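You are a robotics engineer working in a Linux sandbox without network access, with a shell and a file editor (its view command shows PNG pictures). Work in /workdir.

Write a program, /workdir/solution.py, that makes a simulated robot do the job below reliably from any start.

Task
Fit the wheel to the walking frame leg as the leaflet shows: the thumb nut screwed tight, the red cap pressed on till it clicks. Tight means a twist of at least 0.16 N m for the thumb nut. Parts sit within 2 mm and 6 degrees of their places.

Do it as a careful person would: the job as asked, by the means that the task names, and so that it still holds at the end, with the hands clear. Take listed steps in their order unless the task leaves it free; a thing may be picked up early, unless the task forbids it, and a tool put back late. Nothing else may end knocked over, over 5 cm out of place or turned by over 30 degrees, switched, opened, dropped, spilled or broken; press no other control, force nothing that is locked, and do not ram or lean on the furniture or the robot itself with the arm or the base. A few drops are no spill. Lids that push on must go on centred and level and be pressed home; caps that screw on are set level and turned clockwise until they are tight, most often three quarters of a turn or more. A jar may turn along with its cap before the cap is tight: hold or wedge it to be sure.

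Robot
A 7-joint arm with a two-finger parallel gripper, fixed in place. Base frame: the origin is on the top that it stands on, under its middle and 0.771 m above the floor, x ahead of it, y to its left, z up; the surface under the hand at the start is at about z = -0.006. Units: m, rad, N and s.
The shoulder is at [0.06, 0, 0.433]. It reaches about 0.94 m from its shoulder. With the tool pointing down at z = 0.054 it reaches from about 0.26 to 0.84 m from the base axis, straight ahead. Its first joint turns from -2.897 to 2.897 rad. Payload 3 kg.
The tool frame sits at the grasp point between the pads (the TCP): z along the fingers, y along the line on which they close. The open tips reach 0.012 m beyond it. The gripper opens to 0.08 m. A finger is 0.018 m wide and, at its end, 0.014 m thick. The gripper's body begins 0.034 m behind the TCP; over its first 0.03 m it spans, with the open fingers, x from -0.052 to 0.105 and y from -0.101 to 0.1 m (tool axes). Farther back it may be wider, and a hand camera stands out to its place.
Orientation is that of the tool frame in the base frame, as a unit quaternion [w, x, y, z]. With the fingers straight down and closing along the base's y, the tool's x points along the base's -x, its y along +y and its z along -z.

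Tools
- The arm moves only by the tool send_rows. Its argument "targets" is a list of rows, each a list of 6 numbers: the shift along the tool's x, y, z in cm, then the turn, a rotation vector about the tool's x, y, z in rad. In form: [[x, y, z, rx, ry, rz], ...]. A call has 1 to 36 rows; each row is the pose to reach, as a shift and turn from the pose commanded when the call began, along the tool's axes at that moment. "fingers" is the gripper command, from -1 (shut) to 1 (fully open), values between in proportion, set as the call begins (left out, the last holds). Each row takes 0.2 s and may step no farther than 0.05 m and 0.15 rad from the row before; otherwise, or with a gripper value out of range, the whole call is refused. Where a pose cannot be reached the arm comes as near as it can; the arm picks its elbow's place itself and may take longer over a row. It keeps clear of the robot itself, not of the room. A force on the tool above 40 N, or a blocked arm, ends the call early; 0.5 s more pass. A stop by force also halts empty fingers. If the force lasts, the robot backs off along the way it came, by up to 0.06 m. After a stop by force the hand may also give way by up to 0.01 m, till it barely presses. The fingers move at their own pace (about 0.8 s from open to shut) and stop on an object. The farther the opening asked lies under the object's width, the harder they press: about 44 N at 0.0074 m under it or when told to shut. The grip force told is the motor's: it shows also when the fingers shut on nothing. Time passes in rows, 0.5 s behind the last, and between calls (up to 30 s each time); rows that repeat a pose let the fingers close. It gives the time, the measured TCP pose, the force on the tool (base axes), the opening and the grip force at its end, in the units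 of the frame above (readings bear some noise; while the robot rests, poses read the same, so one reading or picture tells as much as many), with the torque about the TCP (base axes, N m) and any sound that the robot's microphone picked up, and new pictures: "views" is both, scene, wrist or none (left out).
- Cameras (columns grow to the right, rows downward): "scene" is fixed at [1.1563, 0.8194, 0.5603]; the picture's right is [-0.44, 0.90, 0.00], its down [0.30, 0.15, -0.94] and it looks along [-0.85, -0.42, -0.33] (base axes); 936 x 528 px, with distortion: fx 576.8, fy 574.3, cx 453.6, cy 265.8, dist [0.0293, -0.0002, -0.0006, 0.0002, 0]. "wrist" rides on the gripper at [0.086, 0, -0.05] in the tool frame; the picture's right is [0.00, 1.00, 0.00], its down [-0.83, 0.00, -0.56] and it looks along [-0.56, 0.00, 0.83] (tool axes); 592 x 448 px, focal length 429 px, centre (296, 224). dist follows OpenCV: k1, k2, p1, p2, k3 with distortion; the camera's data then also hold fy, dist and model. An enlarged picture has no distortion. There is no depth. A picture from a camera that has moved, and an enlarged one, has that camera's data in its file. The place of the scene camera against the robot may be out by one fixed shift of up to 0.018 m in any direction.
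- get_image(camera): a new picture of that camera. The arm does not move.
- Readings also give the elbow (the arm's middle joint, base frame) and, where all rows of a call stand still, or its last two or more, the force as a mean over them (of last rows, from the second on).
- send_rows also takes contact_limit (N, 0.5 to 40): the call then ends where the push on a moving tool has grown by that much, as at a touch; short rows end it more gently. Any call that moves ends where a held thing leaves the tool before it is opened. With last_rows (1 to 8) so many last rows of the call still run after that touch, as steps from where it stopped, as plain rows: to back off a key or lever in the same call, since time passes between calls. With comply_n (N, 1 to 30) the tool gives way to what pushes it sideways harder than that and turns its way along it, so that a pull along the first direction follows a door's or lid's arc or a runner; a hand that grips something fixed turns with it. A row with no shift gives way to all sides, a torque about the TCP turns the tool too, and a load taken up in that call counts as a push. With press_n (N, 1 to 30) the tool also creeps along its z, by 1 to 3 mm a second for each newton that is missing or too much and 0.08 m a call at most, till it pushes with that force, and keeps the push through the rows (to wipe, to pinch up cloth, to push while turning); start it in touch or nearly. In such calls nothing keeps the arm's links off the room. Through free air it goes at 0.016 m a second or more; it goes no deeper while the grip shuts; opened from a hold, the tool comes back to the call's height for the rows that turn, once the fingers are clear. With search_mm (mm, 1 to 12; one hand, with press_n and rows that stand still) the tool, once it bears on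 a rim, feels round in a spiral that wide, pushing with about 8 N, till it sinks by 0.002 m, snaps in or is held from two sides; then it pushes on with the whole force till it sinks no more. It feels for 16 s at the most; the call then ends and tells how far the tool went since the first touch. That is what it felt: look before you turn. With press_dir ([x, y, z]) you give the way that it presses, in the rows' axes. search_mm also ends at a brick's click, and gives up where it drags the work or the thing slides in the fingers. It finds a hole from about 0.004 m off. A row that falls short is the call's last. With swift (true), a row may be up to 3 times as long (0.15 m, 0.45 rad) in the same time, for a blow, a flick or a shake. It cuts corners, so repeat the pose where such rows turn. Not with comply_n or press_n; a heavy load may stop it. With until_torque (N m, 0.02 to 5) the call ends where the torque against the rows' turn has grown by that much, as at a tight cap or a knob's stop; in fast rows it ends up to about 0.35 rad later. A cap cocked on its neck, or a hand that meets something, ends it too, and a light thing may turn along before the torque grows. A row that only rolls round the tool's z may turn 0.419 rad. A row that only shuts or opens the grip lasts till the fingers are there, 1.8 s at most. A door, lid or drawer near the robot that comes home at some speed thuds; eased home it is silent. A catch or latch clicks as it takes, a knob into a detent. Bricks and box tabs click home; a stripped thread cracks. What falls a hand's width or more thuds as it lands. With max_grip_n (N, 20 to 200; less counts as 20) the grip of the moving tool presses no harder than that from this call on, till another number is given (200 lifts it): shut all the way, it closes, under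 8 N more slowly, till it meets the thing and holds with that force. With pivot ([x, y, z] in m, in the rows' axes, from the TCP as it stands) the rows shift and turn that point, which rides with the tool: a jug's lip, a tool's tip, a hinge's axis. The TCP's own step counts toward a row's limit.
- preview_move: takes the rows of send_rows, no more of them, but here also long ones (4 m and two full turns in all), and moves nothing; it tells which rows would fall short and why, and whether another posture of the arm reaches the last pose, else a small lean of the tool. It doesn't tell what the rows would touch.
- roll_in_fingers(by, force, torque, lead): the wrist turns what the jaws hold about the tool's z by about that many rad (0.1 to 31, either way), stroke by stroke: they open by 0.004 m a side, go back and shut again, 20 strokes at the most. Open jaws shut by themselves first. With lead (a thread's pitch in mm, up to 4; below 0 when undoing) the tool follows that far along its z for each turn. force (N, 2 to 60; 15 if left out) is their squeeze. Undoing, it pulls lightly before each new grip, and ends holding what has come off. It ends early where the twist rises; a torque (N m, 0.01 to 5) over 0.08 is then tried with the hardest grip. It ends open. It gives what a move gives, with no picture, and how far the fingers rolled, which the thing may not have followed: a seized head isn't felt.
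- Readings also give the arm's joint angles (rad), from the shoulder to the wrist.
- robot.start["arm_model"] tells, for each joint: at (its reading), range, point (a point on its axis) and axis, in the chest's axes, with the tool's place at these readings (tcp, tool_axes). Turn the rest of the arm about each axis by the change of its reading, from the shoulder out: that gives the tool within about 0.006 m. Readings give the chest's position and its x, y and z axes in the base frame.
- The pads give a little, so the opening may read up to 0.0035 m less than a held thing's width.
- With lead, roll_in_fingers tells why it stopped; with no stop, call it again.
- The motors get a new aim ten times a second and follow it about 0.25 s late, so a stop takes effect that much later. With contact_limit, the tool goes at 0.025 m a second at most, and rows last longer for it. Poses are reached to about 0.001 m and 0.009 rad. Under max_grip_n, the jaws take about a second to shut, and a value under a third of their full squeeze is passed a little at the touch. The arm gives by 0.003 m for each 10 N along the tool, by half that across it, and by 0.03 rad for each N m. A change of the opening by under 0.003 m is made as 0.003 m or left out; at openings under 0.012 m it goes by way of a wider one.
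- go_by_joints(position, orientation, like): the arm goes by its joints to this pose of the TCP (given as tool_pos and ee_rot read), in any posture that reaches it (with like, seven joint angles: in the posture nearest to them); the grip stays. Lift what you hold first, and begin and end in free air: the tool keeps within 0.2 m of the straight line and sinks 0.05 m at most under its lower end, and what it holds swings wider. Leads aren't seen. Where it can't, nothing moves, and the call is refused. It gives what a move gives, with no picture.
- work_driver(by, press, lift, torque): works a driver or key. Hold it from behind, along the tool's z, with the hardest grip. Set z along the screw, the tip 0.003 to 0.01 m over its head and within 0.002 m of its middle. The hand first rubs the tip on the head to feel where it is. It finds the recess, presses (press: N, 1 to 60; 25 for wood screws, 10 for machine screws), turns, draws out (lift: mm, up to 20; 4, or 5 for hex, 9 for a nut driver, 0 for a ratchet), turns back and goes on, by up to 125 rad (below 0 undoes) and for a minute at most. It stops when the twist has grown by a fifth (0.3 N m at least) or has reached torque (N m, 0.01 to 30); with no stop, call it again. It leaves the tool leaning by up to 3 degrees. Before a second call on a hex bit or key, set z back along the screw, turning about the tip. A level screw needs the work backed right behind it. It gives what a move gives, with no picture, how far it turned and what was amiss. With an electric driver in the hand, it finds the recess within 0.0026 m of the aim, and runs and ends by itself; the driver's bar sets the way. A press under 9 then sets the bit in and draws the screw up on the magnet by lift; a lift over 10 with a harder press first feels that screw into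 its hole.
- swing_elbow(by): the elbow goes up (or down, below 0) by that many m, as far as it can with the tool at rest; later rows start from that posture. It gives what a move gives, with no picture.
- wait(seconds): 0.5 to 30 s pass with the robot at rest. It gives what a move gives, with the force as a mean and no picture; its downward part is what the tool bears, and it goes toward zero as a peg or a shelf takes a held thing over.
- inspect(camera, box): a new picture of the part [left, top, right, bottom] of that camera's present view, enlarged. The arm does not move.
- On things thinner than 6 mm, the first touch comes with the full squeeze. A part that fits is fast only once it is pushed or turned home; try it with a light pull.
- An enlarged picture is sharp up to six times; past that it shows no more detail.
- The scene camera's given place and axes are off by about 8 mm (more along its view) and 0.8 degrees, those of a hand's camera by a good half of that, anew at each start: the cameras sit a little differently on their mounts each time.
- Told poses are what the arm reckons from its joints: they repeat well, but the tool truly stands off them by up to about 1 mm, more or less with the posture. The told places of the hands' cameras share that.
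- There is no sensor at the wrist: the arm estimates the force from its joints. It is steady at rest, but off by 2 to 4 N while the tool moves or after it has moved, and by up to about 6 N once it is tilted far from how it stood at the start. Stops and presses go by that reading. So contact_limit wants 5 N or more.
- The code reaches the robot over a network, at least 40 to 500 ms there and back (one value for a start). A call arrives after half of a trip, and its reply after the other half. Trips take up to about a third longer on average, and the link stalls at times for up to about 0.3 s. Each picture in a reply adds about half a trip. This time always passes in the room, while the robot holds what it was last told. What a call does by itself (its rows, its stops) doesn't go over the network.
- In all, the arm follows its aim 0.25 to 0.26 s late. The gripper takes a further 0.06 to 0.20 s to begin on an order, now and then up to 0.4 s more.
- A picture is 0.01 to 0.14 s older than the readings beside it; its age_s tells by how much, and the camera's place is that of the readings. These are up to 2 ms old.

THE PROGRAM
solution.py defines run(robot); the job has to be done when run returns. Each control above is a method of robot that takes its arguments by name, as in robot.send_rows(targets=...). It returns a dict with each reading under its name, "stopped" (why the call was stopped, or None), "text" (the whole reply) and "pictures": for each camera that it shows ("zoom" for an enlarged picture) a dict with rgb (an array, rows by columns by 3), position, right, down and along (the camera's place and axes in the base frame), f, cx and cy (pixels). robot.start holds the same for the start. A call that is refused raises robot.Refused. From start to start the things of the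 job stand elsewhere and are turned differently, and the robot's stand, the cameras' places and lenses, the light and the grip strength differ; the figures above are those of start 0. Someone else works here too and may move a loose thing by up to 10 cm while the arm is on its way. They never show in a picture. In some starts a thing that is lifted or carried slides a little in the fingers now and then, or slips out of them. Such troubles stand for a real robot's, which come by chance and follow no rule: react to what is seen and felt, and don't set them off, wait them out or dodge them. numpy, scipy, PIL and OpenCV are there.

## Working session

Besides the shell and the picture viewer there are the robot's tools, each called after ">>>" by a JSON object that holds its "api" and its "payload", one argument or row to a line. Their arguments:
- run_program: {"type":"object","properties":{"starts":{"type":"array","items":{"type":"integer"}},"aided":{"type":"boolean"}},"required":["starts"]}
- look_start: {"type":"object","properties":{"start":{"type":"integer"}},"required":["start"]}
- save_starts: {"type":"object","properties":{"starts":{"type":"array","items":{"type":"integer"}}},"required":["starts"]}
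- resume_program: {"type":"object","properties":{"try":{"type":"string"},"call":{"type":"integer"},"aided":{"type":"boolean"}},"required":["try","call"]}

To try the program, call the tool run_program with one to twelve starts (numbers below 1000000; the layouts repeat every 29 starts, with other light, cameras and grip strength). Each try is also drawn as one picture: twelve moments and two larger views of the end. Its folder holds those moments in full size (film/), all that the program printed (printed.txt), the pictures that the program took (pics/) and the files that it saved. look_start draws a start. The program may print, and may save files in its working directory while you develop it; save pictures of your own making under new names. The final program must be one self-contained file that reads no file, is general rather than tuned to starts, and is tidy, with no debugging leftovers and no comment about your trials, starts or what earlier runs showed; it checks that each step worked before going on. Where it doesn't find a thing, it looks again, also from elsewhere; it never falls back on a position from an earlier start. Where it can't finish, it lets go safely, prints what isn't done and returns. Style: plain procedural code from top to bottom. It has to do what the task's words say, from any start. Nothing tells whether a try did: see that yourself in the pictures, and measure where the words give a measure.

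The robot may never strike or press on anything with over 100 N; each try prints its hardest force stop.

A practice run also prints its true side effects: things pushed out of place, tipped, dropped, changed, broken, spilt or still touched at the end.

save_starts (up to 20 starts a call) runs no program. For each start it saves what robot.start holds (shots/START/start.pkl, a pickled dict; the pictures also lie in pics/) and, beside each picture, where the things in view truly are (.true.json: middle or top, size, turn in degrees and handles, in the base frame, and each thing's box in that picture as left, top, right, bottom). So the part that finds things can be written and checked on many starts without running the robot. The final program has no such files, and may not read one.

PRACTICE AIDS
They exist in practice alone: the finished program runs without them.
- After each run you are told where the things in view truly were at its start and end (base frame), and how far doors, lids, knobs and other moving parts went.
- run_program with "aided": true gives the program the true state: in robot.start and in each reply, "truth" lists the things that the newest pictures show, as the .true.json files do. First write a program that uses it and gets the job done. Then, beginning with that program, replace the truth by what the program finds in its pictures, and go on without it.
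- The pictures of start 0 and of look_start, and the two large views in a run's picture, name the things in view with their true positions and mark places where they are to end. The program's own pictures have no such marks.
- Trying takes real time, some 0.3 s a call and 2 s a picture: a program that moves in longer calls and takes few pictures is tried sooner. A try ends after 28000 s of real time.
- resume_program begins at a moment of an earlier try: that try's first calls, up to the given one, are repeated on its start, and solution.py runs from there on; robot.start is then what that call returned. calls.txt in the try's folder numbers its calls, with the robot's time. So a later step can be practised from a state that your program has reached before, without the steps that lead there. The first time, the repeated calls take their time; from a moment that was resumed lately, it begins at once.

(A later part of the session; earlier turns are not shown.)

```bash
cd /workdir && cat src/f_task.py
```

```text
# ----------------------------------------------------------------- handling

def other_than(part):
    return [other for other in KIT["loose"] if other is not part]


def lost(robot, place):
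    """A part is not where it was: finds it again."""
    KIT["held"] = None
    search(robot, [place * [1, 1, 0] + UP * KIT["mat_z"]])


def reach_for(robot, part, avoid):
    """Brings the open hand up to a part and looks at it there. Returns the part as seen and the grasp."""
    for _ in range(5):
        plan = plan_grasp(part, other_than(part) + KIT["fitted"], avoid)
        if plan is None:
            raise Trouble(f"the hand finds no room to take the {part['kind']}")
        set_jaws(robot, plan["opening"])
        near = np.linalg.norm(plan["ready"] - ARM["p"]) < 0.012 and turned_from(plan["R"]) < 0.3
        if not (move(robot, plan["ready"], plan["R"], rest=1) if near else travel(robot, plan["ready"], plan["R"])):
            avoid.append(plan["R"])
            continue
        view = close_picture(robot, part["p"], size(part["kind"], "radius") + 0.012)
        seen = fit_lying(view, part["kind"], part["p"], 0.012)
        KIT["loose"] = other_than(part) + ([seen] if seen else [])
        if seen is None:
            lost(robot, part["p"])
            avoid.append(plan["R"])
            break
        if alike(seen, part, 1.5 * MM, 0.05):
            plan.update(p=plan["p"] + seen["p"] - part["p"], ready=plan["ready"] + seen["p"] - part["p"])
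            settle(robot, plan["ready"], plan["R"], 1.2 * MM)
            return seen, plan
        part = seen
    return part, None


def pick(robot, part, avoid):
    """One try at taking a part. True if it hangs in the fingers and has been measured there."""
    kind = part["kind"]
    part, plan = reach_for(robot, part, avoid)
    if plan is None:
        return False
    if not feel(robot, plan["p"], 7, plan["R"]) and np.linalg.norm(plan["p"] - ARM["p"]) > 1.5 * MM:
        avoid.append(plan["R"])
        move(robot, plan["ready"])
        return False
    set_jaws(robot, 0)
    KIT["loose"] = other_than(part)
    KIT["held"] = body(kind, (part["p"] - ARM["p"]) @ ARM["R"], ARM["R"].T @ part["R"])
    move(robot, ARM["p"] + part["R"][:, 2] * 0.006, step=0.003)
    move(robot, plan["ready"] + UP * 0.004, step=0.015)
    if holding() and look_in_hand(robot):
        return True
    avoid.append(plan["R"])
    if holding():
        feel(robot, plan["p"] + UP * MM, 7)
        set_jaws(robot, plan["opening"])
        move(robot, plan["ready"])
    lost(robot, part["p"])
    return False


def put_down(robot):
    """Stands the held part on an open place of the mat."""
    kind, avoid = KIT["held"]["kind"], []
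    middles = [place + UP * size(kind, "height") / 2 for place in free_places(size(kind, "radius"))[:30]]
    for _ in range(3):
        plan = plan_upright(middles, obstacles(KIT["loose"] + KIT["fitted"]), avoid)
        if plan is None:
            break
        middle = plan["p"] + plan["R"] @ KIT["held"]["p"]
        arrived = travel(robot, plan["ready"], plan["R"])
        if not holding():
            return lost(robot, ARM["p"])
        if arrived:
            look_in_hand(robot)
            p, R = upright(ARM["R"], middle)
            if feel(robot, p + UP * 0.004, 5, R):
                move(robot, p - UP * 1.5 * MM, R, step=MM, contact_limit=5)
            KIT["loose"].append(body(kind, middle))
            set_jaws(robot, open_for(kind))
            KIT["held"] = None
            move(robot, ARM["p"] + UP * 0.045, step=0.015)
            return None
        avoid.append(plan["R"])
    raise Trouble(f"there is no free place for the {kind}")


def grasp_cost(part, fitted):
    plan = plan_grasp(part, other_than(part) + fitted)
    return plan["cost"] if plan else np.inf


def clear_way_for_wheel(robot, seat):
    """Sees where the parts lie now, and moves those that the fitted wheel would keep the hand from."""
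    wheel, avoid = body("wheel", on_axle(seat)), []
    KIT["loose"] = []
    search(robot)
    for _ in range(12):
        covered = [part for part in KIT["loose"] if part["kind"] != "wheel"
                   and grasp_cost(part, [wheel]) > grasp_cost(part, []) + 0.6]
        if not covered:
            return
        if pick(robot, covered[0], avoid):
            put_down(robot)
            avoid = []
    raise Trouble("parts still lie where the wheel would cover them")


# ----------------------------------------------------------------- assembly

def hover(robot, avoid):
    """Brings the held part, upright, to just over the axle's tip. False if that did not work."""
    kind = KIT["held"]["kind"]
    plan = plan_upright([KIT["axle"]["p"] - UP * 0.03], around_axle(), avoid)
    if plan is None or not look_at_axle(robot, plan["R"], 65 if kind == "wheel" else None):
        return False
    avoid.append(plan["R"])
    for _ in range(4):
        p, R = upright(ARM["R"], KIT["axle"]["p"] + UP * (size(kind, "height") / 2 + 0.005))
        if np.linalg.norm(p - ARM["p"]) < 1.5 * MM and turned_from(R) < 0.04:
            settle(robot, p, R)
            return True
        move(robot, p, R, step=0.012, rest=1)
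        if not (holding() and look_in_hand(robot)):
            break
    return False


def slide_on(robot, seat, early):
    """Slides the held part down the axle as far as the hand can follow. True if it is on.
    Where it catches on the tip, it is lifted and tried a little to the side."""
    kind, tip = KIT["held"]["kind"], KIT["axle"]["p"]
    end, R = upright(ARM["R"], on_axle(seat + early))
    end[2] += max(0, (end - tip) @ R[:, 2] - PALM + 0.005) / -R[2, 2]

    def depth():
        return tip[2] - (ARM["p"] + ARM["R"] @ KIT["held"]["p"])[2] + size(kind, "height") / 2

    for x, y in ((0, 0), (1.5, 0), (-1.5, 0), (0, 1.3), (0, -1.3)):
        p = end + hand(yaw_of(R)) @ [x * MM, y * MM, 0]
        settle(robot, np.r_[p[:2], ARM["p"][2]], R, 0.7 * MM)
        if not feel(robot, p, 6, R) and holding() and kind != "nut" and depth() > (12 if kind == "wheel" else 1.6) * MM:
            push(robot, p, R, 30)
        if not holding():
            return False
        if depth() > min(size(kind, "height") * 0.8, 0.005 if kind == "cap" else 1):
            return True
        move(robot, ARM["p"] + UP * (depth() + 0.004), R, step=0.005)
    return False


def withdraw(robot):
    """Draws the hand straight up, off the axle."""
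    move(robot, ARM["p"] + UP * max(KIT["axle"]["p"][2] + 0.035 - ARM["p"][2], 0.01), step=0.015)


def put_on_axle(robot, kind, seat, early):
    """One try at threading the held part. It ends on the axle or, failing that, loose on the counter."""
    avoid = []
    for _ in range(3):
        if hover(robot, avoid) and slide_on(robot, seat, early):
            set_jaws(robot, open_for(kind))
            KIT.update(held=None, capped=kind == "cap")
            withdraw(robot)
            return True
        if not holding():
            lost(robot, ARM["p"])
            return False
    put_down(robot)
    return False


def press_home(robot, kind, seat, over, force):
    """Pushes a part down the axle with the fingertips. Far down, the hand leans so that its palm passes the tip."""
    top = seat + SHAPES[kind]["height"] / 2
    lean = 0.82 if top < -38 else 0.0
    opening = {"wheel": 0.026, "cap": 0.0}.get(kind, 2 * size("axle", "radius") + 0.004)
    plan = plan_touch(on_axle(top), lean, opening)
    set_jaws(robot, opening)
    look_at_axle(robot, plan["R"])
    R = plan["R"]
    seated = on_axle(top) - R @ lowest_edge(lean)
    ready = seated + UP * (max(-top * KIT["scale"] * MM, over) + 0.01)
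    move(robot, ready, R, step=0.015)
    if feel(robot, seated + UP * (over + 0.002), 8, R):
        push(robot, seated - UP * 0.003, R, force)
    move(robot, ready, R, step=0.015)


def screw_down(robot, seat):
    """Turns the nut clockwise. True if it meets the full torque, and a fresh grip meets it again at once."""
    set_jaws(robot, open_for("nut", 0.013))
    R = hand(bearing_of(KIT["axle"]["p"])[0] + np.pi - MODEL["range"][6].mean())
    look_at_axle(robot, R)
    p = on_axle(seat - 2) + UP * TIP
    move(robot, p + UP * 0.04, R, step=0.015)
    settle(robot, p + UP * 0.04, R)
    tight = resisted = False
    for _ in range(8):
        if tight or not feel(robot, p, 7):
            break
        read(robot.roll_in_fingers(by=20, lead=1.5, torque=0.3))
        rolled = float(ARM["text"].partition("fingers rolled:")[2].split()[0])
        before, resisted = resisted, "torque asked for" in ARM["text"]
        tight = before and resisted and abs(rolled) < 0.3
        if ARM["stopped"] and not resisted:
            break
    withdraw(robot)
    return tight


def drive_home(robot, kind, seat):
    """Sees a threaded part to its seat. False if it turns out not to be on the axle."""
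    tight = False
    for attempt in range(5):
        over = height_on_axle(robot, kind, seat)
        if over is None:
            return False
        fast = {"nut": tight, "cap": "snap" in ARM["heard"]}.get(kind, over < MM or attempt > 1)
        if fast and over < (2.5 if kind == "cap" else 1.8) * MM:
            KIT["fitted"].append(body(kind, on_axle(seat) + UP * over))
            return True
        if kind == "nut":
            tight = screw_down(robot, seat)
        else:
            press_home(robot, kind, seat, over, 34 if attempt else 30)
    raise Trouble(f"the {kind} is on the axle but not home")


def poor_hold():
    """Whether the part hangs by its very top, or too askew to be measured and pushed well."""
    kind, middle, axis = KIT["held"]["kind"], KIT["held"]["p"], KIT["held"]["R"][:, 2]
    hold = TIP - middle[2] + size(kind, "height") / 2
    return kind != "wheel" and (hold < min(4.5 * MM, size(kind, "height") / 2) or angle_between(axis, -UP) > 0.22)


def fit_part(robot, kind, seat, early):
    avoid, regrasped = [], False
    for _ in range(10):
        if kind == "wheel":
            clear_way_for_wheel(robot, seat)
        part = min((part for part in KIT["loose"] if part["kind"] == kind),
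                   key=lambda part: np.linalg.norm(part["p"] - KIT["axle"]["p"]))
        if not pick(robot, part, avoid):
            continue
        ARM["heard"] = ""
        if not regrasped and poor_hold():
            put_down(robot)
            regrasped = True
        elif put_on_axle(robot, kind, seat, early):
            if drive_home(robot, kind, seat):
                return
            lost(robot, KIT["axle"]["p"])
        avoid = []
    raise Trouble(f"the {kind} did not get onto the axle")


def let_go(robot):
    """Puts down whatever is held and lifts the open hand clear."""
    try:
        if holding():
            put_down(robot)
    except Trouble:
        feel(robot, ARM["p"] * [1, 1, 0] + UP * KIT["mat_z"], 5)
    set_jaws(robot, max(ARM["width"] + 0.01, 0.03))
    move(robot, ARM["p"] + UP * max(KIT["mat_z"] + 0.22 - ARM["p"][2], 0.01), step=0.02)


def run(robot):
    wake(robot)
    KIT.clear()
    KIT.update(scale=1.0, mat_z=0.0, calibrated=False, capped=False, held=None, loose=[], fitted=[],
               to_fit=[kind for kind, _, _ in STEPS])
    try:
        measure_kit(robot)
        for kind, seat, early in STEPS:
            fit_part(robot, kind, seat, early)
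            KIT["to_fit"].remove(kind)
        print("Done: the wheel is fitted, the nut is tight and the cap has clicked on.")
    except (Trouble, robot.Refused) as trouble:
        print(f"Not done: {trouble}. Still to fit: {', '.join(KIT['to_fit'])}.")
    let_go(robot)
```

```bash
cd /workdir && cat src/shapes.py src/b_fit.py src/c_spot.py
```

```text
# The kit's proportions, in mm about the middle of each part and about the tip of the axle.
# Tips is how far down the fingertips take it. Rims are (radius, height), walls (radius, low, high)
# and solids (inner, outer, low, high).
SHAPES = {
    "spacer": {"radius": 9.62, "height": 11.46, "tips": -4.4,
               "rims": [(9.26, 5.73), (5.97, 5.73), (9.6, 5.25), (9.6, -5.4)],
               "walls": [(9.55, -4.5, 4.5)], "solids": [(6.2, 9.2, -5.2, 5.1)]},
    "bearing": {"radius": 12.39, "height": 7.72, "tips": -3.0,
                "rims": [(11.87, 3.8), (10.47, 3.9), (7.45, 3.9), (5.74, 3.85), (12.41, 3.3), (12.38, -3.4)],
                "walls": [(12.39, -2.5, 2.5)], "solids": [(6.1, 12.2, -3.2, 3.1)]},
    "wheel": {"radius": 59.7, "height": 34.35, "tips": 8.5,
              "rims": [(19.05, 17.2), (13.7, 17.4), (47.85, 12.1), (43.75, 12.0), (59.65, 7.0), (59.6, -6.7)],
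              "walls": [], "solids": [(14.3, 18.7, -16.8, 16.8), (44.0, 54.0, -11.7, 11.7), (0, 59.0, -6.4, 6.7)]},
    "washer": {"radius": 11.44, "height": 3.99, "tips": -3.2,
               "rims": [(11.15, 2.0), (5.52, 2.0), (11.43, 1.5), (11.42, -1.55)],
               "walls": [], "solids": [(5.9, 11.2, -1.4, 1.35)]},
    "nut": {"radius": 16.25, "height": 15.4, "tips": -4.0, "lobes": 0.04,
            "rims": [(15.62, 7.5), (5.28, 7.85), (15.62, -7.3)],
            "walls": [], "solids": [(5.6, 14.8, -7.1, 7.3)]},
    "cap": {"radius": 9.62, "height": 14.46, "tips": -4.0,
            "rims": [(9.6, 4.3), (9.6, -6.95)],
            "walls": [(9.6, -6.0, 3.5)], "solids": [(0, 9.4, -6.8, 4.0)]},
    "axle": {"radius": 4.68, "height": 108.0,
             "rims": [(3.82, 0.0), (3.85, -1.42)],
             "walls": [(4.68, -16.0, -2.5)], "solids": [(0, 3.7, -1.3, -0.05)]},
}

# The leg and the blocks of its jig: from and to along the leg, half width, and top (mm from the axle's tip).
LEG = [(-283, -19, 13, -81), (-19, 19, 19.5, -79), (19, 35, 19.5, -84),
       (-249, -224, 27.5, -84), (-145, -120, 27.5, -84), (-62, -37, 27.5, -84)]

# How each kind shows from above: a mix of log red, green and blue, the radius (mm) at which that
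# is strong, radii at which it is weak, the height (mm), and the least contrast worth a closer look.
DARK = (-1 / 3, -1 / 3, -1 / 3)
MARKS = {
    "washer": ((0, 1, -1), 8.5, (1, 16), 11, 0.1),
    "nut": ((-1, 0, 1), 11, (21,), 13, 0.2),
    "cap": ((1, -1, 0), 5, (15,), 11, 0.2),
    "bearing": ((1, -1, 0), 9, (2, 16), 6, 0.02),
    "spacer": (DARK, 7.5, (15,), 8, 0.2),
    "wheel": (DARK, 54, (33, 70), 27, 0.1),
    "axle": (DARK, 16, (30,), 28, 0.1),
}
LEAST_TINT = {"washer": 0.35, "nut": 0.25, "cap": 0.42, "bearing": 0.05}

# The leaflet's order. Each part has the height of its middle when seated, against the axle's tip,
# and how far over that seat the fingers have to let it go at the latest (both in mm).
STEPS = [("spacer", -73.4, 3.0), ("bearing", -63.7, 3.0), ("wheel", -49.7, -1.5), ("bearing", -33.6, 7.0),
         ("washer", -27.9, 2.5), ("nut", -17.7, 5.0), ("cap", -2.1, -3.0)]


# ---------------------------------------------------------- outline fitting

def body(kind, p, R=None):
    """A part, or the axle, standing at p with its own z along its bore."""
    return {"kind": kind, "p": np.array(p, float), "R": np.eye(3) if R is None else R}


def size(kind, measure):
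    return SHAPES[kind][measure] * KIT["scale"] * MM


def finger_boxes(opening):
    """Middles and half sizes of the two fingers in the tool's axes."""
    return [(np.array([0, side * (opening / 2 + y), z]), np.array(half)) for side in (-1, 1)
            for y, z, half in ((0.007, 0.003, (0.009, 0.007, 0.009)), (0.013, -0.02, (0.01, 0.013, 0.014)))]


def behind_fingers(view, points):
    p, R, opening = view["tool"]
    eye, points = (view["p"] - p) @ R, (points - p) @ R
    hidden = np.zeros(points.shape[:-1], bool)
    for middle, half in finger_boxes(opening):
        cuts = np.sort([(middle + side * (half + 0.7 * MM) - eye) / (points - eye + 1e-9) for side in (-1, 1)], 0)
        hidden |= cuts[0].max(-1) < np.minimum(cuts[1].min(-1), 1)
    return hidden


def behind_axle(view, points):
    tip, sight = KIT["axle"]["p"], view["p"] - points
    nearest = ((tip - points) * sight)[:, :2].sum(1) / (sight[:, :2] ** 2).sum(1)
    share = np.clip(nearest, 0, np.maximum((tip[2] - points[:, 2]) / sight[:, 2], 0))
    passing = np.linalg.norm((points + share[:, None] * sight - tip)[:, :2], axis=1)
    return (share > 0) & (passing < size("axle", "radius"))


def outline(view, thing):
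    """The edge points of a body that this view shows, in mm of its drawing, and their normals."""
    shape, factor = SHAPES[thing["kind"]], KIT["scale"] * MM
    eye = (view["p"] - thing["p"]) @ thing["R"] / factor
    lines = []
    for radius, height in shape["rims"]:
        angle = np.linspace(0, 2 * np.pi, int(np.clip(6 * radius, 60, 120)), endpoint=False) + [[0], [0.01]]
        wave = 1 + shape.get("lobes", 0) * np.cos(9 * angle)
        lines.append(heading(angle) * radius * wave[..., None] + UP * height)
    for radius, low, high in shape["walls"]:
        if np.hypot(*eye[:2]) > 1.5 * radius:
            for side in (-1, 1):
                angle = np.arctan2(eye[1], eye[0]) + side * np.arccos(radius / np.hypot(*eye[:2]))
                heights = np.arange(low, high, 0.7) + [[0], [0.1]]
                lines.append(heading(angle) * radius + UP * heights[..., None])
    pairs = np.concatenate(lines, 1)
    points, sight = pairs[0], eye - pairs[0]
    world = thing["p"] + factor * pairs @ thing["R"].T
    pixels, _ = project(view, world)
    seen = np.all((pixels[0] > 3) & (pixels[0] < np.array(view["rgb"].shape[1::-1]) - 4), 1)
    seen &= ~behind_fingers(view, world[0])
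    if KIT["calibrated"] and thing["kind"] != "axle":
        seen &= ~behind_axle(view, world[0])
    for inner, outer, low, high in shape["solids"]:
        ends = np.sort(np.clip((np.array([[low], [high]]) - points[:, 2]) / (sight[:, 2] + 1e-9), 0, 1), 0)
        nearest = np.clip(-(points * sight)[:, :2].sum(1) / (sight[:, :2] ** 2).sum(1), *ends)
        radii = np.linalg.norm(points[:, :2] + np.vstack([ends, nearest])[..., None] * sight[:, :2], axis=-1)
        seen &= (ends[0] == ends[1]) | (radii.min(0) > outer) | (radii.max(0) < inner)
    tangents = unit(pixels[1] - pixels[0])[seen]
    return points[seen], pixels[0][seen], tangents[:, ::-1] * [1, -1]


def sample(image, pixels):
    return cv2.remap(image, pixels.astype(np.float32), None, cv2.INTER_LINEAR, borderMode=cv2.BORDER_REPLICATE)


def shades(rgb, blur):
    return np.log(cv2.GaussianBlur(rgb.astype(np.float32), (0, 0), blur) + 25)


def edge_field(shade, clear):
    """Edge directions as doubled angles; edges steeper than clear all count the same."""
    gx, gy = (cv2.Sobel(shade, cv2.CV_32F, dx, 1 - dx, scale=1 / 8) for dx in (1, 0))
    field = np.dstack([(gx * gx - gy * gy).sum(2), 2 * (gx * gy).sum(2)])
    return field / (np.linalg.norm(field, axis=2, keepdims=True) + np.float32(clear ** 2))


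def doubled(normals):
    return np.stack([normals[..., 0] ** 2 - normals[..., 1] ** 2, 2 * normals[..., 0] * normals[..., 1]], -1)


def pixels_per_mm(view, point):
    return view["f"] * MM / project(view, point)[1]


def match(view, thing, reach):
    """For each point of the outline, the best edge within reach (mm) across it."""
    if "shade" not in view:
        view["shade"] = shades(view["rgb"], 1.3)
    points, pixels, normals = outline(view, thing)
    if len(points) < 12:
        return None
    zoom = pixels_per_mm(view, thing["p"])
    span = max(reach * zoom, 3.0)
    offsets = np.arange(-int(span) - 2, int(span) + 3)
    along = np.array([-2.5, 0, 2.5])[:, None, None, None] * (normals[:, ::-1] * [1, -1])[:, None]
    strip = np.mean([sample(view["shade"], pixels[:, None] + offsets[:, None] * normals[:, None] + shift)
                     for shift in along], 0)
    steep = np.linalg.norm(strip[:, 2:] - strip[:, :-2], axis=2) / 2
    before, here, after = steep[:, :-2], steep[:, 1:-1], steep[:, 2:]
    clear = here / (here + 0.02) * (here >= before) * (here >= after) * (here > 0.006)
    best = np.arange(len(points)), np.argmax(clear * np.exp(-(offsets[2:-2] / span) ** 2), 1)
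    fraction = (after - before)[best] / np.maximum(2 * (2 * here - before - after)[best], 1e-9)
    shift = offsets[2:-2][best[1]] + np.clip(fraction, -0.5, 0.5)
    return {"points": points, "normals": normals, "edges": pixels + shift[:, None] * normals,
            "weight": clear[best] / zoom / np.sqrt(len(points)),
            "support": np.mean(clear[best] * (np.abs(shift) < max(1.2, 0.012 * reach * zoom, 0.17 * zoom)))}


def solve(view, matched, thing, prior, softness):
    """The pose that brings the outline onto the matched edges. It is drawn toward the prior,
    by its spreads in place (m) and in tilt (rad)."""
    expected, place, tilt = prior
    spin = 10.0 if "lobes" in SHAPES[thing["kind"]] else 1e-3
    limit = max(softness * pixels_per_mm(view, thing["p"]), 0.7)

    def shifted(x):
        return body(thing["kind"], thing["p"] + x[:3] * MM, thing["R"] @ turn(x[3:] / 10))

    def residuals(x):
        moved = shifted(x)
        pixels, _ = project(view, moved["p"] + KIT["scale"] * MM * matched["points"] @ moved["R"].T)
        miss = ((pixels - matched["edges"]) * matched["normals"]).sum(1)
        return np.r_[(moved["p"] - expected["p"]) / place, (moved["R"] - expected["R"])[:, 2] / tilt, x[5] / spin,
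                     50 * matched["weight"] * limit * np.sign(miss) * np.sqrt(np.log1p((miss / limit) ** 2))]

    return shifted(least_squares(residuals, np.zeros(6), x_scale="jac", ftol=1e-3, max_nfev=12).x)


def refine(view, thing, prior):
    """Fits a body to the edges near its outline; its support is the share of it that lies on edges."""
    for reach in (1.2, 0.8, 0.5, 0.3):
        matched = match(view, thing, reach)
        if matched:
            thing = solve(view, matched, thing, prior, reach / 3)
    matched = match(view, thing, 0.3)
    return {**thing, "support": matched["support"] if matched else 0.0}


def peaks(scores, apart, count):
    """The highest local maxima, as (score, (column, row))."""
    rows, columns = np.nonzero(scores == cv2.dilate(scores, np.ones((2 * apart + 1,) * 2)))
    order = np.argsort(-scores[rows, columns])[:count]
    return [(scores[rows[k], columns[k]], np.array([columns[k], rows[k]])) for k in order]


def rough_fits(view, guesses, window):
    """Slides each guess across the picture, by up to window (m), to where its outline fits best."""
    first = guesses[0]
    zoom = pixels_per_mm(view, first["p"])
    shrink = min(1.0, max(30 / SHAPES[first["kind"]]["radius"], 0.9) / zoom)
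    small = cv2.resize(view["rgb"], None, fx=shrink, fy=shrink, interpolation=cv2.INTER_AREA)
    slack = int(window / MM * zoom * shrink) + 1
    field = np.pad(edge_field(shades(small, 0.8), 0.025), ((slack, slack + 1), (slack, slack + 1), (0, 0)))
    fits = []
    for guess in guesses:
        _, pixels, normals = outline(view, guess)
        if len(pixels) < 12:
            continue
        cells = ((pixels + 0.5) * shrink).astype(int)
        (left, top), (right, bottom) = cells.min(0), cells.max(0) + 1
        pattern = np.zeros((bottom - top, right - left, 2), np.float32)
        np.add.at(pattern, (cells[:, 1] - top, cells[:, 0] - left), doubled(normals))
        scores = cv2.matchTemplate(field[top:bottom + 2 * slack, left:right + 2 * slack], pattern, cv2.TM_CCORR)
        for score, place in peaks(scores, 3, 2):
            shift = (place - slack) / shrink / pixels_per_mm(view, guess["p"]) * MM
            fits.append((score / (len(pixels) + 20), {**guess, "p": guess["p"] + view["R"][:, :2] @ shift}))
    return [thing for _, thing in sorted(fits, key=lambda fit: -fit[0])]


def variants(view, thing, depths, turns):
    """The body at other distances (as shares) along the line of sight, and otherwise turned."""
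    spins = np.arange(3) * 2 * np.pi / 27 if "lobes" in SHAPES[thing["kind"]] else [0]
    return [body(thing["kind"], thing["p"] + depth * (thing["p"] - view["p"]),
                 turn(vector) @ thing["R"] @ turn(UP * spin))
            for depth in depths for vector in turns for spin in spins]


def alike(a, b, distance, angle):
    return np.linalg.norm(a["p"] - b["p"]) < distance and angle_between(a["R"][:, 2], b["R"][:, 2]) < angle


def best_fit(view, guesses, window, prior):
    """The best supported fit that starts from one of the guesses. Its sighting is what the picture tells
    whatever the calibration: the camera's told place, and the body's place before it at a scale of one."""
    expected, place, _ = prior
    tried, best = [], {**guesses[0], "support": 0.0}
    for thing in rough_fits(view, guesses, window):
        sight = thing["p"] - view["p"]
        pull = sight / place
        thing["p"] = thing["p"] + sight * (pull @ ((expected["p"] - thing["p"]) / place)) / (pull @ pull + 0.015 ** -2)
        if not any(alike(thing, other, 1.5 * MM, 0.1) for other in tried):
            tried.append(thing)
            best = max(best, refine(view, thing, prior), key=lambda fit: fit["support"])
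        if len(tried) >= (4 if best["support"] > 0.7 else 14):
            break
    return {**best, "sighting": (view["told"], (best["p"] - view["p"]) @ view["R"] / KIT["scale"])}


# ----------------------------------------------------------------- spotting

def laid_out(view, points):
    """The picture's log colours at points of a level, and which of these it shows."""
    pixels, depth = project(view, points)
    seen = np.all((pixels > 0) & (pixels < np.array(view["rgb"].shape[1::-1]) - 1), -1) & (depth > 0.01)
    return np.log(sample(view["rgb"], pixels).astype(np.float32) + 12), seen


def level_grid(middle, reach, cell, z):
    steps = np.arange(-reach, reach, cell)
    x, y = np.meshgrid(middle[0] + steps, middle[1] + steps)
    return np.dstack([x, y, np.full_like(x, z)])


def find_mat(views, middle, reach, z):
    """The mat is the largest green patch. Notes its middle, its axes and its half sizes."""
    cell = reach / 250
    points = level_grid(middle, reach, cell, z)
    green = np.zeros(points.shape[:2], np.uint8)
    for view in views:
        colours, seen = laid_out(view, points)
        seen &= (np.hypot(points[..., 0], points[..., 1]) < 1.0) & (colours.max(2) > np.log(50))
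        tint = cv2.GaussianBlur(colours[..., 1] - np.maximum(colours[..., 0], colours[..., 2] - 0.15), (0, 0), 1)
        ranked = np.sort(tint[seen])
        if len(ranked) * cell ** 2 > 0.06:
            plain, strong = ranked[len(ranked) // 3], ranked[-int(0.02 / cell ** 2)]
            green |= seen & (tint > max((plain + strong) / 2, plain + 0.08))
    green = cv2.morphologyEx(green, cv2.MORPH_OPEN, np.ones((3, 3)))
    green = cv2.morphologyEx(green, cv2.MORPH_CLOSE, np.ones((7, 7)))
    count, labels, stats, _ = cv2.connectedComponentsWithStats(green)
    if count < 2 or stats[1:, cv2.CC_STAT_AREA].max() * cell ** 2 < 0.02:
        return False
    patch = points[labels == 1 + np.argmax(stats[1:, cv2.CC_STAT_AREA])][:, :2]
    (x, y), (length, width), degrees = cv2.minAreaRect(patch.astype(np.float32))
    along = heading(np.radians(degrees + 90 * (length < width)))
    along *= np.sign(along @ ([x, y, 0] - MODEL["shoulder"]))
    KIT.update(mat_middle=np.array([x, y, 0]), mat_axes=np.column_stack([along, np.cross(UP, along), UP]),
               mat_half=np.array([max(length, width), min(length, width)]) / 2)
    return True


def on_mat(points):
    """Points in the mat's axes: along it and away from the robot, across it, and up."""
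    return (points - KIT["mat_middle"] - UP * KIT["mat_z"]) @ KIT["mat_axes"]


def from_mat(along, across, up=0.0):
    return KIT["mat_middle"] + KIT["mat_axes"] @ [along, across, KIT["mat_z"] + up]


def spots(view, kind):
    """Places where the picture shows a round patch of this kind's tint and size, best first."""
    mix, ring, plain_rings, height, least = MARKS[kind]
    z = KIT["mat_z"] + height * MM
    cell = max(1.0, ring / 12)
    points = level_grid(on_level(view, (view["cx"], view["cy"]), z), 0.34, cell * MM, z)
    colours, seen = laid_out(view, points)
    tint = cv2.GaussianBlur(colours @ np.float32(mix), (0, 0), 0.8)

    def around(radius):
        return np.array([np.roll(tint, np.round(radius / cell * step[:2]).astype(int), (0, 1))
                         for step in heading(np.arange(12) * np.pi / 6)])

    contrast = around(ring) - np.max([around(radius) for radius in plain_rings], 0)
    scores = np.partition(contrast, 3, 0)[3] * cv2.erode(seen.astype(np.uint8), np.ones((21, 21)))
    found = [(score, points[row, column]) for score, (column, row) in peaks(scores, 10, 8) if score > least]
    return [(score, point) for score, point in found if not behind_fingers(view, point[None])[0]]
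```

```bash
cd /workdir && cat src/d_plan.py src/e_look.py
```

```text
# ----------------------------------------------------------------- planning

def box(low, high):
    low, high = np.array(low) * MM, np.array(high) * MM
    return (low + high) / 2, (high - low) / 2


# The hand without its fingers, in the tool's axes: palm, body, wrist, side block, camera, bracket.
HAND_BOXES = [box((-22, -102, -70), (22, 102, -34)), box((-32, -102, -110), (32, 102, -70)),
              box((-50, -50, -220), (50, 50, -110)), box((-52, -17, -85), (-20, 17, -45)),
              box((72, -22, -90), (112, 22, -48)), box((20, -20, -100), (85, 20, -70))]
CORNERS = np.array([(x, y, z) for x in (-1, 1) for y in (-1, 1) for z in (-1, 1)])


def rim_points(thing):
    rings = [heading(np.linspace(0, 2 * np.pi, int(8 + 0.7 * radius), endpoint=False)) * radius + UP * height
             for radius, height in SHAPES[thing["kind"]]["rims"]]
    return thing["p"] + KIT["scale"] * MM * np.vstack(rings) @ thing["R"].T


def lattice(xs, ys, zs):
    return np.stack(np.meshgrid(xs, ys, zs), -1).reshape(-1, 3)


def obstacles(things):
    """Points on the leg in its jig, on the axle, on the robot's own stand and on these things."""
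    leg = np.vstack([lattice(np.linspace(near, far, 2 + (far - near) // 10), np.linspace(-half, half, 2 + int(half / 6)), [top])
                     for near, far, half, top in LEG] + [lattice([-4, 4], [-4, 4], np.arange(-70, 1, 10.0))])
    plate = np.vstack([lattice([0.15], np.linspace(-0.13, 0.22, 25), [0.06, 0.1]),
                       lattice(np.linspace(-0.1, 0.15, 18), [-0.13, 0.22], [0.06, 0.1])])
    column = MODEL["shoulder"] * [1, 1, 0] + np.vstack([0.1 * heading(np.linspace(-2, 2, 16)) + UP * z
                                                        for z in np.arange(0.12, 0.4, 0.03)])
    leg = KIT["axle"]["p"] + KIT["scale"] * MM * leg @ KIT["leg_axes"].T
    return np.vstack([leg, plate, column] + [rim_points(thing) for thing in things])


def floor_under(points):
    inside = np.all(np.abs(on_mat(points)[:, :2]) < KIT["mat_half"] - MM, 1)
    return KIT["mat_z"] - MAT_THICKNESS * ~inside


def crowding(path, R, opening, points):
    """How near a hand on this path comes to things, as a cost; infinite if it would touch one.
    What stands well beside the mat is not known, so reaching out there costs too."""
    local = (points[np.linalg.norm(points - path[0], axis=1) < 0.33] - path[:, None]) @ R
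    gaps = [(np.abs(local - middle) - half).max(-1).min(initial=1) for middle, half in finger_boxes(opening) + HAND_BOXES]
    corners = on_mat(path[0] + np.vstack([middle + CORNERS * half for middle, half in HAND_BOXES]) @ R.T)
    fingers, rest = min(gaps[:4]), min(*gaps[4:], corners[:, 2].min() - 0.004)
    if fingers < 1.5 * MM or rest < 4 * MM:
        return np.inf
    beside = np.abs(corners[:, 1]).max() - KIT["mat_half"][1] - 0.06
    return max(0, 1 - fingers / 0.006) + max(0, 1 - rest / 0.014) + max(0, beside / 0.03) + RISKY * (beside > 0.03)


def screened(point, eye, points):
    """Whether one of the points stands in the line of sight."""
    along = (points - point) @ unit(eye - point)
    aside = np.linalg.norm(np.cross(points - point, unit(eye - point)), axis=1)
    return np.any((along > 0.015) & (along < np.linalg.norm(eye - point)) & (aside < 0.009))


def short_cut(p, R):
    """Whether a pose is so near, and the way there so open, that the hand need not rise first."""
    near = np.linalg.norm(p - ARM["p"]) < 0.2 and abs(wrist_roll(p, R) - wrist_roll(ARM["p"], ARM["R"])) < 0.6
    if not (near and KIT["calibrated"]) or min(p[2], ARM["p"][2]) < KIT["mat_z"] + 0.04:
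        return False
    path, points = np.linspace(p, ARM["p"], 12), obstacles(KIT["loose"] + KIT["fitted"])
    wide = KIT["held"] is not None and KIT["held"]["kind"] == "wheel"
    return not wide and all(crowding(path, axes, ARM["width"], points + UP * 0.008) < 0.5 for axes in (R, ARM["R"]))


def way_out(p, direction, length):
    """The path that draws back from p, and goes on from there to travel height."""
    ready = p + direction * length
    return np.vstack([np.linspace(p, ready, 4), np.linspace(ready, lifted(ready), 6)[1:]])


def cheapest(options, opening, points, avoid=()):
    """The best of these (cost, path, R) that is clear and in reach, or None. Those to avoid cost more."""
    middle, present = MODEL["range"][6].mean(), wrist_roll(ARM["p"], ARM["R"])
    priced = []
    for cost, path, R in options:
        roll = wrist_roll(path[0], R)
        cost += 0.06 * abs(roll - present) + 0.03 * (roll - middle) ** 2
        priced.append((cost + 2 * sum(np.trace(R.T @ other) > 2.8 for other in avoid), path, R))
    best = None
    for cost, path, R in sorted(priced, key=lambda option: option[0]):
        if best and cost > best["cost"]:
            break
        cost += crowding(path, R, opening, points)
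        if cost < (best["cost"] if best else np.inf) and all(posture(path[k], R) is not None for k in (-1, 3, 0)):
            best = {"cost": cost, "p": path[0], "ready": path[3], "R": R, "opening": opening}
    return best


def open_for(kind, spare=0.009):
    return (0.039 * KIT["scale"] if kind == "wheel" else 2 * size(kind, "radius")) + spare


def plan_grasp(part, others, avoid=()):
    """A way to take a part by its sides, as deep and as square as its surroundings allow.
    In a tight spot the jaws open less and may take it off their middle."""
    kind, axis = part["kind"], part["R"][:, 2]
    lowest = floor_under(rim_points(part)).min() + size(kind, "height") / 2
    middle, points, best = part["p"] + UP * max(0, lowest - part["p"][2]), obstacles(others), None
    for spare, shifts in ((0.009, [0]), (0.006, [-0.003, 0.003])):
        opening, options = open_for(kind, spare), []
        ends = lattice([-0.009, 0.009], np.outer([-1, 1], opening / 2 + np.array([-spare / 2, 0.014])).ravel(), [TIP])
        for yaw, lean, shift in lattice(np.arange(24) * np.pi / 12, np.arange(-6, 7) * 0.15, shifts):
            R = swing(UP, axis) @ hand(yaw + np.arctan2(axis[1], axis[0]), lean)
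            inset = np.clip(0.014 * lean + shift, -0.005, 0.005)
            shallow = 0.009 * abs(np.sin(lean)) - inset * np.sin(lean)
            p = middle + axis * (size(kind, "tips") + shallow) - R @ [-inset, 0, TIP]
            tips = p + ends @ R.T
            rise = max(0, (floor_under(tips) + 0.5 * MM - tips[:, 2]).max())
            hold = size(kind, "height") / 2 - size(kind, "tips") - shallow - rise
            if hold > 2.2 * MM:
                path = way_out(p + axis * rise, -R[:, 2], 0.045)
                cost = abs(lean) + max(0, 6.5 - hold / MM) * 0.6 + 100 * rise + 150 * abs(shift)
                options.append((cost + 1.5 * screened(middle, wrist_view(path[3], R)["p"], points), path, R))
        plan = cheapest(options, opening, points, avoid)
        if plan and (best is None or plan["cost"] < best["cost"]):
            best = plan
        if best and best["cost"] < 1.5:
            break
    return best


def upright(R, middle):
    """The pose, near to R, in which the held part stands upright with its middle there."""
    R = swing(R @ KIT["held"]["R"][:, 2], UP) @ R
    return middle - R @ KIT["held"]["p"], R


def plan_upright(middles, points, avoid=()):
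    """A way to lower the held part, upright, to one of these places; the nearer the better."""
    level = swing(KIT["held"]["R"][:, 2], -UP)
    poses = [upright(hand(yaw) @ level, middle) for middle in middles
             for yaw in yaw_of(ARM["R"]) + np.arange(24) * np.pi / 12]
    options = [(3 * np.linalg.norm(p - ARM["p"]) + 0.2 * turned_from(R), way_out(p, UP, 0.04), R) for p, R in poses]
    return cheapest(options, open_for(KIT["held"]["kind"]), points, avoid)


def around_axle():
    """The obstacles, but for the axle and what sits close round it."""
    points = obstacles(KIT["loose"] + KIT["fitted"])
    return points[np.linalg.norm((points - KIT["axle"]["p"])[:, :2], axis=1) > 0.03]


def plan_touch(point, lean, opening):
    """A way to bring the fingertips' lowest edge straight down along the axle, to a point."""
    turned = [hand(yaw, lean) for yaw in yaw_of(ARM["R"]) + np.arange(24) * np.pi / 12]
    rise = KIT["axle"]["p"][2] + 0.02 - point[2]
    plan = cheapest([(0, way_out(point - R @ lowest_edge(lean), UP, rise), R) for R in turned], opening, around_axle())
    if plan is None:
        raise Trouble("the hand finds no room at the axle")
    return plan


def lowest_edge(lean):
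    return np.array([-0.009 * np.sign(lean), 0, TIP])


def on_axle(height):
    """The point of the axle at a height in mm of the drawing."""
    return KIT["axle"]["p"] + UP * height * KIT["scale"] * MM


def free_places(radius):
    """Open places on the mat, well away from the axle and from the other parts; those near the hand first."""
    half_length, half_width = KIT["mat_half"] - radius - 0.008
    points = obstacles(KIT["loose"])
    places = [from_mat(along, across) for along in np.linspace(-half_length, half_length, 30)
              for across in np.linspace(-half_width, half_width, 10)]
    places = [p for p in places if 0.3 < bearing_of(p)[1] < 0.76
              and np.linalg.norm((p - KIT["axle"]["p"])[:2]) > 0.14
              and np.linalg.norm((points - p)[:, :2], axis=1).min() > radius + 0.02]
    return sorted(places, key=lambda p: np.linalg.norm(p - ARM["p"]))


# ------------------------------------------------------------------ looking

TILTS = [np.zeros(3)] + [heading(k * np.pi / 4) * tilt for tilt in (0.17, 0.33) for k in range(8)]


def right_colour(view, part):
    mix, ring = MARKS[part["kind"]][:2]
    face = heading(np.arange(24) * np.pi / 12) * ring * MM + UP * size(part["kind"], "height") / 2
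    colour = np.median(laid_out(view, part["p"] + face[None] @ part["R"].T)[0][0], 0)
    return np.ptp(colour) < 0.4 if mix == DARK else colour @ mix > LEAST_TINT[part["kind"]]


def fit_lying(view, kind, p, window):
    """Fits a part that lies on the counter near p."""
    guess = body(kind, p)
    depths = np.arange(-1, 2) * 0.02 if KIT["calibrated"] else np.arange(-3, 4) * 0.03
    prior = guess, np.array([window, window, 0.005 if KIT["calibrated"] else 0.03]), 0.25
    part = best_fit(view, variants(view, guess, depths, TILTS), window, prior)
    return part if part["support"] > GOOD_FIT and right_colour(view, part) else None


def missing(kind):
    return KIT["to_fit"].count(kind) - [part["kind"] for part in KIT["loose"]].count(kind)


def taken(point):
    """Whether a known part is at this place already."""
    return any(np.linalg.norm((part["p"] - point)[:2]) < size(part["kind"], "radius") + 0.006
               for part in KIT["loose"] + KIT["fitted"][:2])


def go_and_see(robot, point, distance, yaw):
    """Holds the wrist camera over a point, as steeply as the arm's reach allows."""
    for extra in (0, 0.6, -0.6):
        for lean in (0.6, 0.45, 0.75, 0.3, 0.15, 0.0):
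            R = hand(yaw + extra, lean)
            p = seeing(over_mat(point), R, distance)
            if posture(p, R) is not None and posture(lifted(p), R) is not None:
                if travel(robot, p, R):
                    return True
                break
    return False


def scan(robot, keen):
    """Takes a picture, and a closer one of each spot in it that may be a part not yet found."""
    view = wide_picture(robot)
    for kind in [kind for kind in MARKS if missing(kind) > 0]:
        spotted = [point for score, point in spots(view, kind) if keen or score > 2 * MARKS[kind][-1]]
        for point in [point for point in spotted if not taken(point)][:4 if keen else 2]:
            if missing(kind) > 0 and not taken(point):
                close = close_picture(robot, point, size(kind, "radius") + 0.016)
                part = fit_lying(close, kind, point - UP * size(kind, "height") * 0.3, 0.008)
                if part and not taken(part["p"]):
                    KIT["loose"].append({**part, "R": np.eye(3)})
    return view


def toward_robot():
    return np.arctan2(-KIT["mat_axes"][1, 0], -KIT["mat_axes"][0, 0])


def search(robot, places=()):
    """Looks for the missing parts: at these places first, then along the mat and beside it."""
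    stops = [(place, 0.3, turned) for place in places for turned in (0, -1.6, 1.6)]
    stops += [(from_mat(along, across), distance, turned)
              for across, distance, turned in ((0, 0.36, 0), (-0.06, 0.33, 0.5), (0.06, 0.42, -0.5))
              for along in (-0.18, 0.02, 0.24)]
    for point, distance, turned in stops:
        if not any(missing(kind) > 0 for kind in KIT["to_fit"]):
            return
        if go_and_see(robot, point, distance, toward_robot() + turned):
            set_jaws(robot, FULL_OPENING)
            scan(robot, True)
    lost = sorted({kind for kind in KIT["to_fit"] if missing(kind) > 0})
    if lost:
        raise Trouble("not found: " + ", ".join(lost))


def survey(robot):
    """Finds the mat with the scene camera, then the parts with the wrist camera. Returns its pictures."""
    scene = robot.start["pictures"]["scene"]
    move(robot, ARM["p"] + UP * max(0.34 - ARM["p"][2], 0.01))
    for angle in (0.8, -1.6, 0.8, 0.0):
        if find_mat([as_view(scene)], np.zeros(3), 1.0, 0.0):
            break
        move(robot, turn(UP * angle) @ ARM["p"], turn(UP * angle) @ ARM["R"])
        scene = robot.get_image(camera="scene")["pictures"]["scene"]
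    else:
        raise Trouble("the mat was not found")
    views = [scan(robot, False) for along in (0.0, -0.2, 0.24)
             if go_and_see(robot, from_mat(along, 0), 0.39, toward_robot())]
    find_mat(views, KIT["mat_middle"], 0.5, KIT["mat_z"])
    search(robot)
    return views


def fit_axle(view, guess, window, height_spread):
    depths = np.arange(-5, 6) * 0.03 if height_spread > 0.003 else [0]
    prior = guess, np.array([window, window, height_spread]), 0.01
    return best_fit(view, variants(view, guess, depths, TILTS[:1]), window, prior)


def greenness(views, point, direction):
    """How much a strip from this point on looks like bare mat, rather than like the leg."""
    strips = [laid_out(view, point + np.arange(0.04, 0.2, 0.002)[None, :, None] * direction) for view in views]
    greens = np.concatenate([colours[seen] @ [-1, 1, 0] for colours, seen in strips])
    return np.median(greens) if len(greens) else 0.0


def find_axle(robot, views):
    """The axle stands on the leg's black end block. Returns fits of its tip from three sides."""
    blocks = sorted([(score, point) for view in views for score, point in spots(view, "axle")
                     if np.all(np.abs(on_mat(point)[:2]) < KIT["mat_half"] - 0.02) and not taken(point)],
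                    key=lambda block: 4 * np.linalg.norm(on_mat(block[1])[:2]) - block[0])
    for _, point in blocks[:5]:
        axle, fits = body("axle", point + UP * 0.08), []
        for turned in (0.9, 0.0, -0.9, -1.8, 1.8):
            R = hand(toward_robot() + turned)
            if len(fits) < 3 and travel(robot, seeing(axle["p"], R, 0.15), R):
                view = close_picture(robot, axle["p"], 0.03)
                fit = fit_axle(view, axle, 0.018, 0.02)
                if fit["support"] > GOOD_FIT:
                    axle = body("axle", fit["p"])
                    fits.append(fit)
                elif not fits and turned == 0.0:
                    break
        if len(fits) == 3:
            both_ways = [KIT["mat_axes"], KIT["mat_axes"] @ turn(UP * np.pi)]
            KIT.update(axle=axle, leg_axes=min(both_ways, key=lambda axes: greenness(views, point, -axes[:, 0])))
            return fits
    raise Trouble("the axle was not found")


def placed(fit, fix, scale):
    """Where a fitted body is by this calibration, and the line of sight to it."""
    told, local = fit["sighting"]
    view = corrected(*told, fix)
    return view["p"] + scale * view["R"] @ local, view["R"] @ local


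def calibrate(groups):
    """Finds the camera's mount and the kit's scale at which the fits of each group, all of one body, agree.
    Returns the places of these bodies, or None if they stay far apart."""
    def residuals(x):
        terms = [x[:6] / 0.006, (x[6:7] - 1) / 0.04]
        for group, place in zip(groups, x[7:].reshape(-1, 3)):
            for p, sight in [placed(fit, x[:6], x[6]) for fit in group]:
                terms += [np.cross(p - place, unit(sight)) / (0.4 * MM), [(p - place) @ sight / (sight @ sight) / 0.007]]
        return np.concatenate(terms)

    start = np.r_[np.zeros(6), 1, np.ravel([group[0]["p"] for group in groups])]
    result = least_squares(residuals, start, loss="soft_l1", f_scale=2, x_scale="jac")
    if np.sqrt(np.mean(result.fun ** 2)) > 1.5:
        return None
    MODEL["fix"], KIT["scale"] = result.x[:6], result.x[6]
    return result.x[7:].reshape(-1, 3)


def see_all_round(robot, part):
    """Fits of one part from six poses of the hand."""
    toward = bearing_of(part["p"])[0] + np.pi
    points, fits = obstacles(KIT["loose"]), []
    for turned, lean, offset in ((1.5, 0.0, (0, 0, 90)), (1.5, 0.3, (40, 80, 160)), (0.0, 0.45, (-10, 0, 90)),
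                                 (0.0, -0.15, (30, -70, 150)), (-1.5, 0.0, (0, 0, 90)), (-1.5, 0.3, (40, -30, 110))):
        options = []
        for more_turn, more_lean, back in lattice([-0.4, 0, 0.4], [-0.3, -0.15, 0, 0.15], [0, 20, 40]):
            R = hand(toward + turned + more_turn, lean + more_lean)
            p = part["p"] - R @ (np.array(offset) + UP * back) * MM
            options.append((abs(more_turn) + 2 * abs(more_lean) + back / 40, way_out(p, UP, 0.01), R))
        plan = cheapest(options, FULL_OPENING, np.vstack([points, points + UP * 0.015]))
        if plan and plan["cost"] < RISKY and travel(robot, plan["p"], plan["R"]):
            read(robot.wait(seconds=0.5))
            view = close_picture(robot, part["p"], size(part["kind"], "radius") + 0.018)
            fit = fit_lying(view, part["kind"], part["p"], 0.018)
            if fit:
                fits.append(fit)
                part = fit
    return fits


def measure_kit(robot):
    """Finds everything, calibrates the wrist camera, and puts all the places right by it."""
    views = survey(robot)
    tips = find_axle(robot, views)
    KIT["mat_z"] = KIT["axle"]["p"][2] - size("axle", "height")
    small = [part for part in KIT["loose"] if part["kind"] != "wheel"]
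    for part in sorted(small, key=lambda part: (part["kind"] != "washer", abs(on_mat(part["p"])[1]))):
        fits = see_all_round(robot, part)
        places = calibrate([tips, fits + [part]]) if len(fits) >= 5 else None
        if places is not None:
            break
    else:
        raise Trouble("the wrist camera could not be calibrated")
    KIT.update(calibrated=True, axle=body("axle", places[0]), mat_z=places[0][2] - size("axle", "height"))
    for part in KIT["loose"]:
        part["p"] = placed(part, MODEL["fix"], KIT["scale"])[0]
    for view in views:
        view.update(corrected(*view["told"], MODEL["fix"]))
    find_mat(views, KIT["mat_middle"], 0.5, KIT["mat_z"])


def look_at_axle(robot, R, row=None):
    """Measures anew where the axle's tip is, since the leg has some play in its jig."""
    for distance, turned in ((0.14, 0.0), (0.15, 0.5), (0.13, -0.5), (0.14, 1.2)):
        axes = turn(UP * turned) @ R
        if travel(robot, seeing(KIT["axle"]["p"], axes, distance, row), axes):
            view = close_picture(robot, KIT["axle"]["p"] - UP * 0.005, 0.016 + 0.01 * abs(turned))
            guess = body("cap", KIT["axle"]["p"]) if KIT["capped"] else KIT["axle"]
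            fit = fit_axle(view, guess, 0.006 + 0.01 * abs(turned), 0.003 if KIT["capped"] else 0.2 * MM)
            if fit["support"] > 0.45:
                KIT["axle"]["p"][:2] = fit["p"][:2]
                return True
        elif KIT["held"] and not holding():
            return False
    raise Trouble("the axle's tip was not seen")


def height_on_axle(robot, kind, seat):
    """How far over its seat a part is seen on the axle, or None if it isn't there."""
    for turned in (0.0, 1.0, -2.0):
        look_at_axle(robot, hand(yaw_of(ARM["R"]) + turned))
        middle = on_axle(seat / 2)
        view = close_picture(robot, middle, size(kind, "radius") + 0.006 - seat * 0.3 * MM)
        guesses = [guess for height in np.arange(seat - 2, 10, 2.0)
                   for guess in variants(view, body(kind, on_axle(height)), [0], TILTS[:1])]
        fit = best_fit(view, guesses, 1.5 * MM, (body(kind, middle), np.array([0.5 * MM, 0.5 * MM, 0.1]), 0.03))
        if fit["support"] > 0.38 and np.linalg.norm((fit["p"] - middle)[:2]) < 0.004:
            return fit["p"][2] - on_axle(seat)[2]
    return None


def holding():
    return KIT["held"] is not None and ARM["width"] > 0.75 * (open_for(KIT["held"]["kind"]) - 0.01)


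def look_in_hand(robot):
    """Measures how the part sits in the fingers. False if it isn't seen there."""
    kind, p, R = KIT["held"]["kind"], ARM["p"], ARM["R"]
    guess = body(kind, p + R @ KIT["held"]["p"], R @ KIT["held"]["R"])
    view = close_picture(robot, guess["p"], size(kind, "radius") + 0.006)
    for spread in (1, 3):
        turns = [R[:, 1] * angle for angle in np.arange(-2 * spread, 2 * spread + 1) * 0.13]
        guesses = variants(view, guess, np.arange(-spread, spread + 1) * 0.025, turns)
        fit = best_fit(view, guesses, 0.004 * spread, (guess, 0.004 * spread, 0.3 * spread))
        if fit["support"] > GOOD_FIT:
            break
    if fit["support"] < 0.45:
        return False
    KIT["held"] = body(kind, (fit["p"] - p) @ R, R.T @ fit["R"])
    return True
```

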